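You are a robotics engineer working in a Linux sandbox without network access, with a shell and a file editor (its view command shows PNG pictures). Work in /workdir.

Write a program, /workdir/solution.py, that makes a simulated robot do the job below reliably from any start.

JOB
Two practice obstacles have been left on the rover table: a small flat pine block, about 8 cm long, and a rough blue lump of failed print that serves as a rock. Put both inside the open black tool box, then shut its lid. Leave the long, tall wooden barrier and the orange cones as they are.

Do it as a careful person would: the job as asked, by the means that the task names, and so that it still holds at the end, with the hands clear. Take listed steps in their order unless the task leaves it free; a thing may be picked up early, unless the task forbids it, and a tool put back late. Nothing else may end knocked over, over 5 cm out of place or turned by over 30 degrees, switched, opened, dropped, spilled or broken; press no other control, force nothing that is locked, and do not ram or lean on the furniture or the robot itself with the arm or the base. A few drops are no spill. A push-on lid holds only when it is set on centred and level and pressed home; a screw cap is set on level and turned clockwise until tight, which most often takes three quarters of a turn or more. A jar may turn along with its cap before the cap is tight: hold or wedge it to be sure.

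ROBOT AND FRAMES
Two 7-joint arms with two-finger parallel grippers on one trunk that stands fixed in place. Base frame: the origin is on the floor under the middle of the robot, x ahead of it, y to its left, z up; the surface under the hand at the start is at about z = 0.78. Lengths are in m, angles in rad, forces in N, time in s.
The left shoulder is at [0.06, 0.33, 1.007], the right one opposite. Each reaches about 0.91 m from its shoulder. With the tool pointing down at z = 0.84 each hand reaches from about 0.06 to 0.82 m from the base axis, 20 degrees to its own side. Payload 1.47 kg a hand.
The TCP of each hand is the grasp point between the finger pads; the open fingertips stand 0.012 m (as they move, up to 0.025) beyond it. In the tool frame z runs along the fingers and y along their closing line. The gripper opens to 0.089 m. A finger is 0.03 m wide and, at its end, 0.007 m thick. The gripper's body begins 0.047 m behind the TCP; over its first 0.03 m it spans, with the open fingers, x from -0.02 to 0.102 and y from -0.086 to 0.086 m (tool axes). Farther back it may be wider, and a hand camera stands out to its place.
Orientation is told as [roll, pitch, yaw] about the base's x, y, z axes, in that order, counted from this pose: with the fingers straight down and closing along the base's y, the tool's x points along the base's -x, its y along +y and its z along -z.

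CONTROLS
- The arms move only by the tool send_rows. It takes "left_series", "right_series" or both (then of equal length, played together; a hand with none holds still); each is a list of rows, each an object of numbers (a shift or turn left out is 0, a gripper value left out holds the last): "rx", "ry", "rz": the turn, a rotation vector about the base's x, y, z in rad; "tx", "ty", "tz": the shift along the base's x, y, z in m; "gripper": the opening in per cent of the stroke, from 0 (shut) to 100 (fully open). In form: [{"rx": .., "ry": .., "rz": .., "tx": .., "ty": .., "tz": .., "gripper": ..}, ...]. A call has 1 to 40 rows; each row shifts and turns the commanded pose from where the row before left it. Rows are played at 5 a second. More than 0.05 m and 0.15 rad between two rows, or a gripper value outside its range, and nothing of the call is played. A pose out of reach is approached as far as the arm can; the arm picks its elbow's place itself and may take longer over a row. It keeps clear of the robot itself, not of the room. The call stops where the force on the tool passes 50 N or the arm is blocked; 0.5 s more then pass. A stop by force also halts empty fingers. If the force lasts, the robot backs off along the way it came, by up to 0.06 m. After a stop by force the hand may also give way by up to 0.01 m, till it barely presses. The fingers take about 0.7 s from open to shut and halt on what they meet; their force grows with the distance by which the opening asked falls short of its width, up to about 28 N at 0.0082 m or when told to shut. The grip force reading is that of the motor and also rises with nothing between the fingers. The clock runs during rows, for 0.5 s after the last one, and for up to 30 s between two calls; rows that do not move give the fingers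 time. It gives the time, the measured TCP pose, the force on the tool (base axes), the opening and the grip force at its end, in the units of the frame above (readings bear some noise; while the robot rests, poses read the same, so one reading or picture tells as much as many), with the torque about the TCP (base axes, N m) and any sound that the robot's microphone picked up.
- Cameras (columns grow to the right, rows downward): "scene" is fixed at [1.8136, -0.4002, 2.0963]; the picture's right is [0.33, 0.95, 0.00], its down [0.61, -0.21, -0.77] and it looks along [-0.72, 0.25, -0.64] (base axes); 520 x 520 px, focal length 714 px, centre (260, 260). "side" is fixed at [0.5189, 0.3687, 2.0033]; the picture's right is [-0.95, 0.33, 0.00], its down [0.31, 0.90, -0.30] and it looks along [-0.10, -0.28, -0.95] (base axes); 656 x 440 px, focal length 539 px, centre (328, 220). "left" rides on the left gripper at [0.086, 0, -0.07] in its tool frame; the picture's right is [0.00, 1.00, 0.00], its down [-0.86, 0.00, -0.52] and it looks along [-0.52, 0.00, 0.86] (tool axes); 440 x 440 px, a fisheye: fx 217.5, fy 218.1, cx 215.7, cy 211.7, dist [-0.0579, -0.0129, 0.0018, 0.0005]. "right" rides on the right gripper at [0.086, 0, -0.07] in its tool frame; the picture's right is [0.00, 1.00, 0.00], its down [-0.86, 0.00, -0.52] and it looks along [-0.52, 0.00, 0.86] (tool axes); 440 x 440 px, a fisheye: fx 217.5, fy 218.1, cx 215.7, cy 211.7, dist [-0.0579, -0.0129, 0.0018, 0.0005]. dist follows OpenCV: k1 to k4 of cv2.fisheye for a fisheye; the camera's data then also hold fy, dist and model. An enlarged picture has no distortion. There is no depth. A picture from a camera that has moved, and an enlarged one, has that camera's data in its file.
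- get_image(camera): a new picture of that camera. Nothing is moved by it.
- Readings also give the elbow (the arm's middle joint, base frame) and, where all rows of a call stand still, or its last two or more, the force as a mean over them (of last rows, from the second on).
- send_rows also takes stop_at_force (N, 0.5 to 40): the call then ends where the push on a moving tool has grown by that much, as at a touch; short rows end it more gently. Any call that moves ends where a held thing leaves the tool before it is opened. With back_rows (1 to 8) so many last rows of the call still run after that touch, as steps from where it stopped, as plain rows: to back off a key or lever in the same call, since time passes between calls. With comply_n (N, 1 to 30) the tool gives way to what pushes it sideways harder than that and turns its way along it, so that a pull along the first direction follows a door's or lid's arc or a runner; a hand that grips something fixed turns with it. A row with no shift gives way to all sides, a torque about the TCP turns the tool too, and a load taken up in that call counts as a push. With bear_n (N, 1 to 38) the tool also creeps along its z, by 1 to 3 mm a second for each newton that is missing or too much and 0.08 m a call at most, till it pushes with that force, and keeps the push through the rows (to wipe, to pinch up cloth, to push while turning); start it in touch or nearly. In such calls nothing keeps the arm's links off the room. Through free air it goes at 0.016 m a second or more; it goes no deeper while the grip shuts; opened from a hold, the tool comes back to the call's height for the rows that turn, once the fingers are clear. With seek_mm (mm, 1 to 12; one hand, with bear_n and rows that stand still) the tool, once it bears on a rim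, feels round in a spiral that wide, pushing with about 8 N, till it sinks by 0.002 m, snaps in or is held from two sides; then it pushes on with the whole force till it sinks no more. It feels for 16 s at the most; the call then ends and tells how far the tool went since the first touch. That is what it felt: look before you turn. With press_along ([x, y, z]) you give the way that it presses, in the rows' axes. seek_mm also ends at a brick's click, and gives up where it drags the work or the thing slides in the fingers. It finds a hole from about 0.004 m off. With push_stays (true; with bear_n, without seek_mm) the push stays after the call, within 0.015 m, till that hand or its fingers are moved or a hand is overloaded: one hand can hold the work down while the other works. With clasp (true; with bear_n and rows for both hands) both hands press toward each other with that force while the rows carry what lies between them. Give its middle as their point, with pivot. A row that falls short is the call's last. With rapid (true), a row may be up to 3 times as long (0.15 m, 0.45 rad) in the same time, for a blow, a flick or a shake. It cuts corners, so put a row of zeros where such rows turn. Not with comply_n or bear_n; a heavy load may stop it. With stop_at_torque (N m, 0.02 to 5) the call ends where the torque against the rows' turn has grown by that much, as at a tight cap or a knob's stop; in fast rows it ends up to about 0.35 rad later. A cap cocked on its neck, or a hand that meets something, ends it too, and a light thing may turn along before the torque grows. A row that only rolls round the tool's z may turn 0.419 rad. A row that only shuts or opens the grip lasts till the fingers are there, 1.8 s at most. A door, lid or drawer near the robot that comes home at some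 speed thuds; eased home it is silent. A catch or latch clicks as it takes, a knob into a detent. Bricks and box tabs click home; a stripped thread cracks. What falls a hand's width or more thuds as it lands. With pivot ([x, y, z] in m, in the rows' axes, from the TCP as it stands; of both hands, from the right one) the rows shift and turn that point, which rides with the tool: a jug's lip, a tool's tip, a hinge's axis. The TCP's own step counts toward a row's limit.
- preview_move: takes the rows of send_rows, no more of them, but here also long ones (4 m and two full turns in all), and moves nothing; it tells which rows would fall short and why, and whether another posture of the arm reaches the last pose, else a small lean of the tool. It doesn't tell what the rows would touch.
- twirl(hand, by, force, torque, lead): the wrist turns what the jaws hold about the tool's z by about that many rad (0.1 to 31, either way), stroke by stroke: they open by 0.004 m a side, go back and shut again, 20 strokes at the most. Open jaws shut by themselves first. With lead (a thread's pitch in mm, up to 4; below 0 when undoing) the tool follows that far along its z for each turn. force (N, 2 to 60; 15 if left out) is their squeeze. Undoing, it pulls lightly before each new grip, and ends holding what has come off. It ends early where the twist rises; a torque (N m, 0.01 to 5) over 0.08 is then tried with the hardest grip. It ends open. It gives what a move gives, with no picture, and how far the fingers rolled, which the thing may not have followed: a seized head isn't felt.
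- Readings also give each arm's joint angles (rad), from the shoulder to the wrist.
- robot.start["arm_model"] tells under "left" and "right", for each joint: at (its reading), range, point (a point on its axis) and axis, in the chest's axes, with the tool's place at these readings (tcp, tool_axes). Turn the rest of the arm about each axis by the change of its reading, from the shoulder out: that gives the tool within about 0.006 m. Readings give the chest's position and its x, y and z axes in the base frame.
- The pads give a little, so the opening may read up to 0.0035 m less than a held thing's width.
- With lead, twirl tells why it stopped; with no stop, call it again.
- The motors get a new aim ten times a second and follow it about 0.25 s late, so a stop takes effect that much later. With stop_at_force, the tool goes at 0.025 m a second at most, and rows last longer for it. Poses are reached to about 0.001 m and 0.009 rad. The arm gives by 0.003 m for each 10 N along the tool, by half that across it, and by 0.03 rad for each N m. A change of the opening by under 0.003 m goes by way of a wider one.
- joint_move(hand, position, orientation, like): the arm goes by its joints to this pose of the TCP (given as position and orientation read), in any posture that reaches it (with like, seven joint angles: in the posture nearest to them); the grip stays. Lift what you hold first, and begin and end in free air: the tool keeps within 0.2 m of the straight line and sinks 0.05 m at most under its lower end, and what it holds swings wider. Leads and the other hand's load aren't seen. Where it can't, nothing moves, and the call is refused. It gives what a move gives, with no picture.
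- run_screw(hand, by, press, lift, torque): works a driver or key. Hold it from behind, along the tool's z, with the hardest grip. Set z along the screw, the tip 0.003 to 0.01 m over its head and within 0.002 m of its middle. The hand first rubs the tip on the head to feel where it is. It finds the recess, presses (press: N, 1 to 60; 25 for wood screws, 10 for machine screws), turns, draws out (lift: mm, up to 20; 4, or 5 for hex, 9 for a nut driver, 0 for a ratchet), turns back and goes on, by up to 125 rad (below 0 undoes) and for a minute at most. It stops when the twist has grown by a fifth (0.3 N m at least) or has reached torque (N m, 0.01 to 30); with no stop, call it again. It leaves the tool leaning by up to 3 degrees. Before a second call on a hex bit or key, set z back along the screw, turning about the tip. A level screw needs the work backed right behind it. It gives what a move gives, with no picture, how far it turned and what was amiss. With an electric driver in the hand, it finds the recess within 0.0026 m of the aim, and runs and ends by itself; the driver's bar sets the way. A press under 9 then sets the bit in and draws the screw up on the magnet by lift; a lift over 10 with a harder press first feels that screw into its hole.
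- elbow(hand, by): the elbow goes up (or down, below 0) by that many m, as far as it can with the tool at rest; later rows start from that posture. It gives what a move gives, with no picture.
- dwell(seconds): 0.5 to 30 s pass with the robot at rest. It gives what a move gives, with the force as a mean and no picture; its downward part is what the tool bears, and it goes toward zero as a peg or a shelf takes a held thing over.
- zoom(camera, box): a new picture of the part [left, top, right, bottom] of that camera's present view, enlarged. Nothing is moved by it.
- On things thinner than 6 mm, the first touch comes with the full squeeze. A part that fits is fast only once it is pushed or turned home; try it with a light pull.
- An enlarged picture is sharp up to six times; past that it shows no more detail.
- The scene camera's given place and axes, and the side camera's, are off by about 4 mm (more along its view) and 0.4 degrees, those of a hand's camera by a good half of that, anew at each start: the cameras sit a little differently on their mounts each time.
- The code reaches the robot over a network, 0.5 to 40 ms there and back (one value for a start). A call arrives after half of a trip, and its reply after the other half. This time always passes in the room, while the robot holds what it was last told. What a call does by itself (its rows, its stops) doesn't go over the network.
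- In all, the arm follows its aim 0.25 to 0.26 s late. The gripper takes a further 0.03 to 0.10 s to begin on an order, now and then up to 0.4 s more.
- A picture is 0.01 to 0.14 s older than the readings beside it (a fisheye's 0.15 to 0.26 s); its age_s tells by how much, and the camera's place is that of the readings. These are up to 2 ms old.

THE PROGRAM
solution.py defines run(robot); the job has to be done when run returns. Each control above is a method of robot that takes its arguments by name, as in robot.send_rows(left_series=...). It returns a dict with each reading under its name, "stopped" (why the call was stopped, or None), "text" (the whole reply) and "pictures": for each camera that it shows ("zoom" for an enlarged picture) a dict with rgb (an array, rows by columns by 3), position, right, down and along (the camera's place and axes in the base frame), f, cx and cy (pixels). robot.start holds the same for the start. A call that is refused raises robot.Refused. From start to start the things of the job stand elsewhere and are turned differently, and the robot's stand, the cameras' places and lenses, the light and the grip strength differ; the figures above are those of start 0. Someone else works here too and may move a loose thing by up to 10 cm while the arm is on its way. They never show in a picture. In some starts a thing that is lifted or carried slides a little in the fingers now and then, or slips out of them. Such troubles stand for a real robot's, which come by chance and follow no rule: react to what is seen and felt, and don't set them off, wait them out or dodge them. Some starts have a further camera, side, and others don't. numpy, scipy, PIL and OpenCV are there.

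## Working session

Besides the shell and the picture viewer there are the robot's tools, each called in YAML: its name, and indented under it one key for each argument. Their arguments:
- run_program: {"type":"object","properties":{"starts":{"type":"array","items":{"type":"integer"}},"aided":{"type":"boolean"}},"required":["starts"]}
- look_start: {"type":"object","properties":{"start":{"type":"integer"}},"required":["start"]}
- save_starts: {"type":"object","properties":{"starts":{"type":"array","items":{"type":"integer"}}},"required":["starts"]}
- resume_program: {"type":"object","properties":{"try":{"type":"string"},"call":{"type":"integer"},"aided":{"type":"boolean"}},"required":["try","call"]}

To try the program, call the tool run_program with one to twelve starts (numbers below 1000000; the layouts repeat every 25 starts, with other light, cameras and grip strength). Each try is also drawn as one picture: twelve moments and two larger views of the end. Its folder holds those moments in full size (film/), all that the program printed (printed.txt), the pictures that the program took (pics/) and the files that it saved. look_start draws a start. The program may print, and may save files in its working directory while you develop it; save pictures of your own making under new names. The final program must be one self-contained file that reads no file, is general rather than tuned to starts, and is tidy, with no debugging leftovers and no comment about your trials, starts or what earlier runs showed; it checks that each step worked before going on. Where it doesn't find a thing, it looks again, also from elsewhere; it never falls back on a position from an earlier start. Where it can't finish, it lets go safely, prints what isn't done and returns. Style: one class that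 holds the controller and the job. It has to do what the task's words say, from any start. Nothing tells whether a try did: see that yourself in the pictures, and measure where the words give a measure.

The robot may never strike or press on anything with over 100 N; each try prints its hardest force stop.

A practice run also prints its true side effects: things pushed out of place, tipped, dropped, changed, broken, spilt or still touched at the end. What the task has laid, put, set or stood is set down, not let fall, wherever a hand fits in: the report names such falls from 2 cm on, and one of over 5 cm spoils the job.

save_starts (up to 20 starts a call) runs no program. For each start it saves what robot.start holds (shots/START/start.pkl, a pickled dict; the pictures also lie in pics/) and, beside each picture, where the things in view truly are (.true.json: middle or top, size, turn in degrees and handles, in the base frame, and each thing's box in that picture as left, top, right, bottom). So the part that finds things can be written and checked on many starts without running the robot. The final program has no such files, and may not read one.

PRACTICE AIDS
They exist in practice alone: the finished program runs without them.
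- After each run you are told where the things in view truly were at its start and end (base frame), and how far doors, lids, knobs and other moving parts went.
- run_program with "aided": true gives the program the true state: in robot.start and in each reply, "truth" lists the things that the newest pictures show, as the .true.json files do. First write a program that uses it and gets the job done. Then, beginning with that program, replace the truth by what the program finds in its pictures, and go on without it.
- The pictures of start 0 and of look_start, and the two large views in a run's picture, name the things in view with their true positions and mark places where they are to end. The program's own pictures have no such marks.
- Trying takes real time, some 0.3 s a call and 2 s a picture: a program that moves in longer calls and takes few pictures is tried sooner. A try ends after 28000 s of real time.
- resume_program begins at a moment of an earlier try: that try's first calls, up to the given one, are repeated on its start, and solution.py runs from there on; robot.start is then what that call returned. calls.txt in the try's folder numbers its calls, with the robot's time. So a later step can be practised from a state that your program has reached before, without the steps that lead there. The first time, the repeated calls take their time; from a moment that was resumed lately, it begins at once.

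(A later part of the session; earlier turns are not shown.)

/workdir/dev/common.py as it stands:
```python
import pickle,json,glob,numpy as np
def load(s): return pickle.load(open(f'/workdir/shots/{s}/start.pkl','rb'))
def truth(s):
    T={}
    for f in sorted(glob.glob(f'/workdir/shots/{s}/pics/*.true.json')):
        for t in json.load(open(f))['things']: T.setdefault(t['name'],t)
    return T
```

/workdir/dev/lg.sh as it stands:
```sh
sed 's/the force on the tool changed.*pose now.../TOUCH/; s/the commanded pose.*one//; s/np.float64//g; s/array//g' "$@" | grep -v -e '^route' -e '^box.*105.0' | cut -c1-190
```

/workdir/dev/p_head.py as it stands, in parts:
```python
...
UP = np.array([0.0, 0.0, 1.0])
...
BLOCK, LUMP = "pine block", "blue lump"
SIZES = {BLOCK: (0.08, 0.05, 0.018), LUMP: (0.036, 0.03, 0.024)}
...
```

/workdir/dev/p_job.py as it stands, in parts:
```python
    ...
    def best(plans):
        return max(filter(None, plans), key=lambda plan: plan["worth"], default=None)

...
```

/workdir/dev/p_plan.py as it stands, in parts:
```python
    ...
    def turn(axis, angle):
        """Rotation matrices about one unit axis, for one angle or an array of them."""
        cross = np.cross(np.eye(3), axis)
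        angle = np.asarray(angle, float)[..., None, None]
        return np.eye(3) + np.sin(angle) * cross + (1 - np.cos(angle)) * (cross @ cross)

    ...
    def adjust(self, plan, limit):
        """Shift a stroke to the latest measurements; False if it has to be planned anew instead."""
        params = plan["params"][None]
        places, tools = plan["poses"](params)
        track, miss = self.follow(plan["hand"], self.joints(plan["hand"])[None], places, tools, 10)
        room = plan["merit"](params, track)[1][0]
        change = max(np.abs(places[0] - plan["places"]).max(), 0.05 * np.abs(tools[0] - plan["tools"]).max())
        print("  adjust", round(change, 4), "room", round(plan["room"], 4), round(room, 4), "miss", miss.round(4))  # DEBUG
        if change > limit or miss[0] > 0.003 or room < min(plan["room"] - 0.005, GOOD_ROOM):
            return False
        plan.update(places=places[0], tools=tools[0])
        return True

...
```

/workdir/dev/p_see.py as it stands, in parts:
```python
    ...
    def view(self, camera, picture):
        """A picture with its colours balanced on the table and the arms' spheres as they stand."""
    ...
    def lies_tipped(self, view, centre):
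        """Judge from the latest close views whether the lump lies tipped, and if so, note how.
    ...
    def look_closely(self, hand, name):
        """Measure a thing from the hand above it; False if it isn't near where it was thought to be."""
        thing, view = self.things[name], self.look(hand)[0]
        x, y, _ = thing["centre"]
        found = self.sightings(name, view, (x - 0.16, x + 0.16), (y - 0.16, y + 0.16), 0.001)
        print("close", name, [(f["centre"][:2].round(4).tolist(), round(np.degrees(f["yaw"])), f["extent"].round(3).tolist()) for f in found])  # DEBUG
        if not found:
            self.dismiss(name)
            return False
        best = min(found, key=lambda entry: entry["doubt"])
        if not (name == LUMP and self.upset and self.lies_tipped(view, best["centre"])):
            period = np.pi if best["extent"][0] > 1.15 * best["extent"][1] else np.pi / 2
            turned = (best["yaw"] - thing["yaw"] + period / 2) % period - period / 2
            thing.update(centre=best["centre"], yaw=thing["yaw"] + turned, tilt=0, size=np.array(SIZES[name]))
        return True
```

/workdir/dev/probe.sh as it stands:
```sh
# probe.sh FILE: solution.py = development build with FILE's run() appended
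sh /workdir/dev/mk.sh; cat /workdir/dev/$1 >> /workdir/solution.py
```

run_program:
  starts: [26,27,28,32,33,36,37,38,39,44]

```text
start 26: the program ran to its end; ended at 348 s after 231 calls; force stops 0; side effects: none; picture: runs/024_start26/film.png
truly, at the start (base frame, m): pine block middle [0.34, -0.25, 0.789], turned 180.0 degrees; tool box top [0.732, -0.008, 0.784], turned 39.0 degrees; failed print middle [0.385, 0.202, 0.792], turned -77.0 degrees; tool box lid middle [0.623, 0.128, 0.997], turned to 105.0 degrees (shut 0.0, open 105.0)
truly, at the end (base frame, m): tool box lid middle [0.734, -0.01, 0.947], turned to -0.0 degrees (shut 0.0, open 105.0); rover power switch middle [0.342, 0.704, 0.836], turned to -12.0 degrees (shut -12.0, open 12.0); rover go button middle [0.4, 0.695, 0.838], slid to -0.0 (shut 0.0, open 0.003); rover right wheel middle [0.307, 0.71, 0.812], turned to 0.0 degrees (shut 0.0, open 360.0); rover mode dial middle [0.375, 0.785, 0.844], turned to 0.0 degrees (shut 0.0, open 60.0); rover middle [0.375, 0.739, 0.807], turned 0.0 degrees; rover left wheel middle [0.443, 0.71, 0.812], turned to 0.0 degrees (shut 0.0, open 360.0); marker cone middle [0.37, -0.75, 0.824], turned -95.0 degrees
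truly, parts that move: tool box lid turns from 0 (shut) to 105 (open) degrees: 105 at the start, -0 to 105 on the way, -0 at the end; rover go button slides from 0 (shut) to 3 (open) mm: -0 at the start, -0 to -0 on the way, -0 at the end; rover power switch turns from -12 (shut) to 12 (open) degrees: -12 at the start, -12 to -12 on the way, -12 at the end; rover right wheel turns from 0 (shut) to 360 (open) degrees: 0 at the start, 0 to 0 on the way, 0 at the end; rover mode dial turns from 0 (shut) to 60 (open) degrees: 0 at the start, 0 to 0 on the way, 0 at the end; rover left wheel turns from 0 (shut) to 360 (open) degrees: 0 at the start, 0 to 0 on the way, 0 at the end
Done: both things are in the tool box and its lid is shut.

start 27: the program ran to its end; ended at 338 s after 218 calls; force stops 0; side effects: none; picture: runs/024_start27/film.png
truly, at the start (base frame, m): pine block middle [0.39, -0.15, 0.789], turned 180.0 degrees; tool box top [0.666, 0.186, 0.784], turned 112.0 degrees; failed print middle [0.28, 0.247, 0.792], turned 156.0 degrees; tool box lid middle [0.504, 0.121, 0.997], turned to 105.0 degrees (shut 0.0, open 105.0)
truly, at the end (base frame, m): tool box lid middle [0.673, 0.188, 0.947], turned to -0.0 degrees (shut 0.0, open 105.0); marker cone middle [0.42, -0.65, 0.824], turned -95.0 degrees; rover power switch middle [0.392, 0.804, 0.836], turned to -12.0 degrees (shut -12.0, open 12.0); rover go button middle [0.45, 0.795, 0.838], slid to -0.0 (shut 0.0, open 0.003)
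truly, parts that move: tool box lid turns from 0 (shut) to 105 (open) degrees: 105 at the start, -0 to 105 on the way, -0 at the end; rover power switch turns from -12 (shut) to 12 (open) degrees: -12 at the start, -12 to -12 on the way, -12 at the end; rover go button slides from 0 (shut) to 3 (open) mm: -0 at the start, -0 to -0 on the way, -0 at the end; rover left wheel turns from 0 (shut) to 360 (open) degrees: 0 at the start, 0 to 0 on the way, 0 at the end; rover right wheel turns from 0 (shut) to 360 (open) degrees: 0 at the start, 0 to 0 on the way, 0 at the end; rover mode dial turns from 0 (shut) to 60 (open) degrees: 0 at the start, 0 to 0 on the way, 0 at the end
Done: both things are in the tool box and its lid is shut.

start 28: the program ran to its end; ended at 391 s after 246 calls; force stops 0; side effects: none; picture: runs/024_start28/film.png
truly, at the start (base frame, m): pine block middle [0.34, -0.2, 0.789], turned 180.0 degrees; tool box top [0.748, 0.037, 0.784], turned 84.0 degrees; failed print middle [0.373, 0.223, 0.792], turned 65.0 degrees; tool box lid middle [0.574, 0.055, 0.997], turned to 105.0 degrees (shut 0.0, open 105.0)
truly, at the end (base frame, m): tool box lid middle [0.75, 0.037, 0.947], turned to -0.0 degrees (shut 0.0, open 105.0); rover power switch middle [0.342, 0.754, 0.836], turned to -12.0 degrees (shut -12.0, open 12.0); rover go button middle [0.4, 0.745, 0.838], slid to -0.0 (shut 0.0, open 0.003); marker cone middle [0.37, -0.7, 0.824], turned -95.0 degrees; rover right wheel middle [0.307, 0.76, 0.812], turned to 0.0 degrees (shut 0.0, open 360.0); rover mode dial middle [0.375, 0.835, 0.844], turned to 0.0 degrees (shut 0.0, open 60.0); rover middle [0.375, 0.789, 0.807], turned 0.0 degrees; rover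 left wheel middle [0.443, 0.76, 0.812], turned to 0.0 degrees (shut 0.0, open 360.0)
truly, parts that move: tool box lid turns from 0 (shut) to 105 (open) degrees: 105 at the start, -0 to 105 on the way, -0 at the end; rover power switch turns from -12 (shut) to 12 (open) degrees: -12 at the start, -12 to -12 on the way, -12 at the end; rover right wheel turns from 0 (shut) to 360 (open) degrees: 0 at the start, 0 to 0 on the way, 0 at the end; rover mode dial turns from 0 (shut) to 60 (open) degrees: 0 at the start, 0 to 0 on the way, 0 at the end; rover left wheel turns from 0 (shut) to 360 (open) degrees: 0 at the start, 0 to 0 on the way, 0 at the end; rover go button slides from 0 (shut) to 3 (open) mm: -0 at the start, -0 to -0 on the way, -0 at the end
Done: both things are in the tool box and its lid is shut.

start 32: the program ran to its end; ended at 232 s after 172 calls; force stops 0; side effects: none; picture: runs/024_start32/film.png
truly, at the start (base frame, m): pine block middle [0.34, -0.2, 0.789], turned -180.0 degrees; tool box top [0.677, -0.059, 0.784], turned 161.0 degrees; failed print middle [0.256, 0.287, 0.792], turned 36.0 degrees; tool box lid middle [0.619, -0.224, 0.997], turned to 105.0 degrees (shut 0.0, open 105.0)
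truly, at the end (base frame, m): tool box lid middle [0.678, -0.059, 0.947], turned to -0.0 degrees (shut 0.0, open 105.0); rover power switch middle [0.342, 0.754, 0.836], turned to -12.0 degrees (shut -12.0, open 12.0); rover go button middle [0.4, 0.745, 0.838], slid to -0.0 (shut 0.0, open 0.003); marker cone middle [0.37, -0.7, 0.824], turned -95.0 degrees; rover right wheel middle [0.307, 0.76, 0.812], turned to 0.0 degrees (shut 0.0, open 360.0); rover mode dial middle [0.375, 0.835, 0.844], turned to 0.0 degrees (shut 0.0, open 60.0); rover middle [0.375, 0.789, 0.807], turned 0.0 degrees; rover left wheel middle [0.443, 0.76, 0.812], turned to 0.0 degrees (shut 0.0, open 360.0)
truly, parts that move: tool box lid turns from 0 (shut) to 105 (open) degrees: 105 at the start, -0 to 105 on the way, -0 at the end; rover go button slides from 0 (shut) to 3 (open) mm: -0 at the start, -0 to -0 on the way, -0 at the end; rover power switch turns from -12 (shut) to 12 (open) degrees: -12 at the start, -12 to -12 on the way, -12 at the end; rover right wheel turns from 0 (shut) to 360 (open) degrees: 0 at the start, 0 to 0 on the way, 0 at the end; rover mode dial turns from 0 (shut) to 60 (open) degrees: 0 at the start, 0 to 0 on the way, 0 at the end; rover left wheel turns from 0 (shut) to 360 (open) degrees: 0 at the start, 0 to 0 on the way, 0 at the end
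Done: both things are in the tool box and its lid is shut.

start 33: the program ran to its end; ended at 276 s after 186 calls; force stops 0; side effects: none; picture: runs/024_start33/film.png
truly, at the start (base frame, m): pine block middle [0.39, -0.25, 0.789], turned 180.0 degrees; tool box top [0.751, 0.042, 0.784], turned 105.0 degrees; failed print middle [0.271, 0.303, 0.792], turned -175.0 degrees; tool box lid middle [0.583, -0.005, 0.997], turned to 105.0 degrees (shut 0.0, open 105.0)
truly, at the end (base frame, m): tool box lid middle [0.752, 0.04, 0.947], turned to -0.0 degrees (shut 0.0, open 105.0); rover power switch middle [0.392, 0.704, 0.836], turned to -12.0 degrees (shut -12.0, open 12.0); rover go button middle [0.45, 0.695, 0.838], slid to -0.0 (shut 0.0, open 0.003); rover right wheel middle [0.357, 0.71, 0.812], turned to 0.0 degrees (shut 0.0, open 360.0); rover mode dial middle [0.425, 0.785, 0.844], turned to 0.0 degrees (shut 0.0, open 60.0); rover middle [0.425, 0.739, 0.807], turned 0.0 degrees; marker cone middle [0.42, -0.75, 0.824], turned -95.0 degrees; rover left wheel middle [0.493, 0.71, 0.812], turned to 0.0 degrees (shut 0.0, open 360.0)
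truly, parts that move: tool box lid turns from 0 (shut) to 105 (open) degrees: 105 at the start, -0 to 105 on the way, -0 at the end; rover power switch turns from -12 (shut) to 12 (open) degrees: -12 at the start, -12 to -12 on the way, -12 at the end; rover go button slides from 0 (shut) to 3 (open) mm: -0 at the start, -0 to -0 on the way, -0 at the end; rover right wheel turns from 0 (shut) to 360 (open) degrees: 0 at the start, 0 to 0 on the way, 0 at the end; rover mode dial turns from 0 (shut) to 60 (open) degrees: 0 at the start, 0 to 0 on the way, 0 at the end; rover left wheel turns from 0 (shut) to 360 (open) degrees: 0 at the start, 0 to 0 on the way, 0 at the end
Done: both things are in the tool box and its lid is shut.

start 36: the program ran to its end; ended at 500 s after 294 calls; force stops 0; side effects: none; picture: runs/024_start36/film.png
truly, at the start (base frame, m): pine block middle [0.39, -0.15, 0.789], turned 180.0 degrees; tool box top [0.659, 0.23, 0.784], turned 22.0 degrees; failed print middle [0.367, 0.274, 0.792], turned 106.0 degrees; tool box lid middle [0.594, 0.392, 0.997], turned to 105.0 degrees (shut 0.0, open 105.0)
truly, at the end (base frame, m): tool box lid middle [0.66, 0.232, 0.947], turned to -0.0 degrees (shut 0.0, open 105.0); marker cone middle [0.42, -0.65, 0.824], turned -95.0 degrees; rover power switch middle [0.392, 0.804, 0.836], turned to -12.0 degrees (shut -12.0, open 12.0); rover go button middle [0.45, 0.795, 0.838], slid to -0.0 (shut 0.0, open 0.003)
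truly, parts that move: tool box lid turns from 0 (shut) to 105 (open) degrees: 105 at the start, -0 to 105 on the way, -0 at the end; rover power switch turns from -12 (shut) to 12 (open) degrees: -12 at the start, -12 to -12 on the way, -12 at the end; rover go button slides from 0 (shut) to 3 (open) mm: -0 at the start, -0 to -0 on the way, -0 at the end; rover right wheel turns from 0 (shut) to 360 (open) degrees: 0 at the start, 0 to 0 on the way, 0 at the end; rover left wheel turns from 0 (shut) to 360 (open) degrees: 0 at the start, 0 to 0 on the way, 0 at the end; rover mode dial turns from 0 (shut) to 60 (open) degrees: 0 at the start, 0 to 0 on the way, 0 at the end
Done: both things are in the tool box and its lid is shut.

start 37: the program ran to its end; ended at 218 s after 164 calls; force stops 0; side effects: none; picture: runs/024_start37/film.png
truly, at the start (base frame, m): pine block middle [0.39, -0.25, 0.789], turned 180.0 degrees; tool box top [0.761, -0.127, 0.784], turned -171.0 degrees; failed print middle [0.473, 0.311, 0.792], turned -168.0 degrees; tool box lid middle [0.788, -0.3, 0.997], turned to 105.0 degrees (shut 0.0, open 105.0)
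truly, at the end (base frame, m): tool box lid middle [0.762, -0.129, 0.947], turned to -0.0 degrees (shut 0.0, open 105.0); rover power switch middle [0.392, 0.704, 0.836], turned to -12.0 degrees (shut -12.0, open 12.0); rover go button middle [0.45, 0.695, 0.838], slid to -0.0 (shut 0.0, open 0.003); rover right wheel middle [0.357, 0.71, 0.812], turned to 0.0 degrees (shut 0.0, open 360.0); rover mode dial middle [0.425, 0.785, 0.844], turned to 0.0 degrees (shut 0.0, open 60.0); rover middle [0.425, 0.739, 0.807], turned 0.0 degrees; marker cone middle [0.42, -0.75, 0.824], turned -95.0 degrees; rover left wheel middle [0.493, 0.71, 0.812], turned to 0.0 degrees (shut 0.0, open 360.0)
truly, parts that move: tool box lid turns from 0 (shut) to 105 (open) degrees: 105 at the start, -0 to 105 on the way, -0 at the end; rover go button slides from 0 (shut) to 3 (open) mm: -0 at the start, -0 to -0 on the way, -0 at the end; rover power switch turns from -12 (shut) to 12 (open) degrees: -12 at the start, -12 to -12 on the way, -12 at the end; rover right wheel turns from 0 (shut) to 360 (open) degrees: 0 at the start, 0 to 0 on the way, 0 at the end; rover mode dial turns from 0 (shut) to 60 (open) degrees: 0 at the start, 0 to 0 on the way, 0 at the end; rover left wheel turns from 0 (shut) to 360 (open) degrees: 0 at the start, 0 to 0 on the way, 0 at the end
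Done: both things are in the tool box and its lid is shut.

start 38: the program ran to its end; ended at 279 s after 194 calls; force stops 0; side effects: none; picture: runs/024_start38/film.png
truly, at the start (base frame, m): pine block middle [0.34, -0.15, 0.789], turned -180.0 degrees; tool box top [0.705, 0.058, 0.784], turned 70.0 degrees; failed print middle [0.336, 0.298, 0.792], turned 94.0 degrees; tool box lid middle [0.541, 0.119, 0.997], turned to 105.0 degrees (shut 0.0, open 105.0)
truly, at the end (base frame, m): tool box lid middle [0.702, 0.06, 0.947], turned to -0.0 degrees (shut 0.0, open 105.0); marker cone middle [0.37, -0.65, 0.824], turned -95.0 degrees; rover go button middle [0.4, 0.795, 0.838], slid to -0.0 (shut 0.0, open 0.003); rover power switch middle [0.342, 0.804, 0.836], turned to -12.0 degrees (shut -12.0, open 12.0)
truly, parts that move: tool box lid turns from 0 (shut) to 105 (open) degrees: 105 at the start, -0 to 105 on the way, -0 at the end; rover go button slides from 0 (shut) to 3 (open) mm: -0 at the start, -0 to -0 on the way, -0 at the end; rover power switch turns from -12 (shut) to 12 (open) degrees: -12 at the start, -12 to -12 on the way, -12 at the end
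Done: both things are in the tool box and its lid is shut.

start 39: the program ran to its end; ended at 263 s after 179 calls; force stops 0; side effects: none; picture: runs/024_start39/film.png
truly, at the start (base frame, m): pine block middle [0.34, -0.25, 0.789], turned 180.0 degrees; tool box top [0.781, -0.021, 0.784], turned 70.0 degrees; failed print middle [0.479, 0.237, 0.792], turned 28.0 degrees; tool box lid middle [0.617, 0.038, 0.997], turned to 105.0 degrees (shut 0.0, open 105.0)
truly, at the end (base frame, m): tool box lid middle [0.783, -0.024, 0.947], turned to -0.0 degrees (shut 0.0, open 105.0); rover power switch middle [0.342, 0.704, 0.836], turned to -12.0 degrees (shut -12.0, open 12.0); rover go button middle [0.4, 0.695, 0.838], slid to -0.0 (shut 0.0, open 0.003); rover right wheel middle [0.307, 0.71, 0.812], turned to 0.0 degrees (shut 0.0, open 360.0); rover mode dial middle [0.375, 0.785, 0.844], turned to 0.0 degrees (shut 0.0, open 60.0); rover middle [0.375, 0.739, 0.807], turned 0.0 degrees; rover left wheel middle [0.443, 0.71, 0.812], turned to 0.0 degrees (shut 0.0, open 360.0); marker cone middle [0.37, -0.75, 0.824], turned -95.0 degrees
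truly, parts that move: tool box lid turns from 0 (shut) to 105 (open) degrees: 105 at the start, -0 to 105 on the way, -0 at the end; rover go button slides from 0 (shut) to 3 (open) mm: -0 at the start, -0 to -0 on the way, -0 at the end; rover power switch turns from -12 (shut) to 12 (open) degrees: -12 at the start, -12 to -12 on the way, -12 at the end; rover right wheel turns from 0 (shut) to 360 (open) degrees: 0 at the start, 0 to 0 on the way, 0 at the end; rover mode dial turns from 0 (shut) to 60 (open) degrees: 0 at the start, 0 to 0 on the way, 0 at the end; rover left wheel turns from 0 (shut) to 360 (open) degrees: 0 at the start, 0 to 0 on the way, 0 at the end
Done: both things are in the tool box and its lid is shut.

start 44: the program ran to its end; ended at 225 s after 171 calls; force stops 0; side effects: none; picture: runs/024_start44/film.png
truly, at the start (base frame, m): pine block middle [0.39, -0.25, 0.789], turned 180.0 degrees; tool box top [0.718, 0.047, 0.784], turned -151.0 degrees; failed print middle [0.453, 0.115, 0.792], turned 3.0 degrees; tool box lid middle [0.803, -0.106, 0.997], turned to 105.0 degrees (shut 0.0, open 105.0)
truly, at the end (base frame, m): tool box lid middle [0.719, 0.046, 0.947], turned to -0.0 degrees (shut 0.0, open 105.0); rover power switch middle [0.392, 0.704, 0.836], turned to -12.0 degrees (shut -12.0, open 12.0); rover go button middle [0.45, 0.695, 0.838], slid to -0.0 (shut 0.0, open 0.003); rover right wheel middle [0.357, 0.71, 0.812], turned to 0.0 degrees (shut 0.0, open 360.0); rover mode dial middle [0.425, 0.785, 0.844], turned to 0.0 degrees (shut 0.0, open 60.0); rover middle [0.425, 0.739, 0.807], turned 0.0 degrees; marker cone middle [0.42, -0.75, 0.824], turned -95.0 degrees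; rover left wheel middle [0.493, 0.71, 0.812], turned to 0.0 degrees (shut 0.0, open 360.0)
truly, parts that move: tool box lid turns from 0 (shut) to 105 (open) degrees: 105 at the start, -0 to 105 on the way, -0 at the end; rover power switch turns from -12 (shut) to 12 (open) degrees: -12 at the start, -12 to -12 on the way, -12 at the end; rover right wheel turns from 0 (shut) to 360 (open) degrees: 0 at the start, 0 to 0 on the way, 0 at the end; rover mode dial turns from 0 (shut) to 60 (open) degrees: 0 at the start, 0 to 0 on the way, 0 at the end; rover left wheel turns from 0 (shut) to 360 (open) degrees: 0 at the start, 0 to 0 on the way, 0 at the end; rover go button slides from 0 (shut) to 3 (open) mm: -0 at the start, -0 to -0 on the way, -0 at the end
Done: both things are in the tool box and its lid is shut.
```

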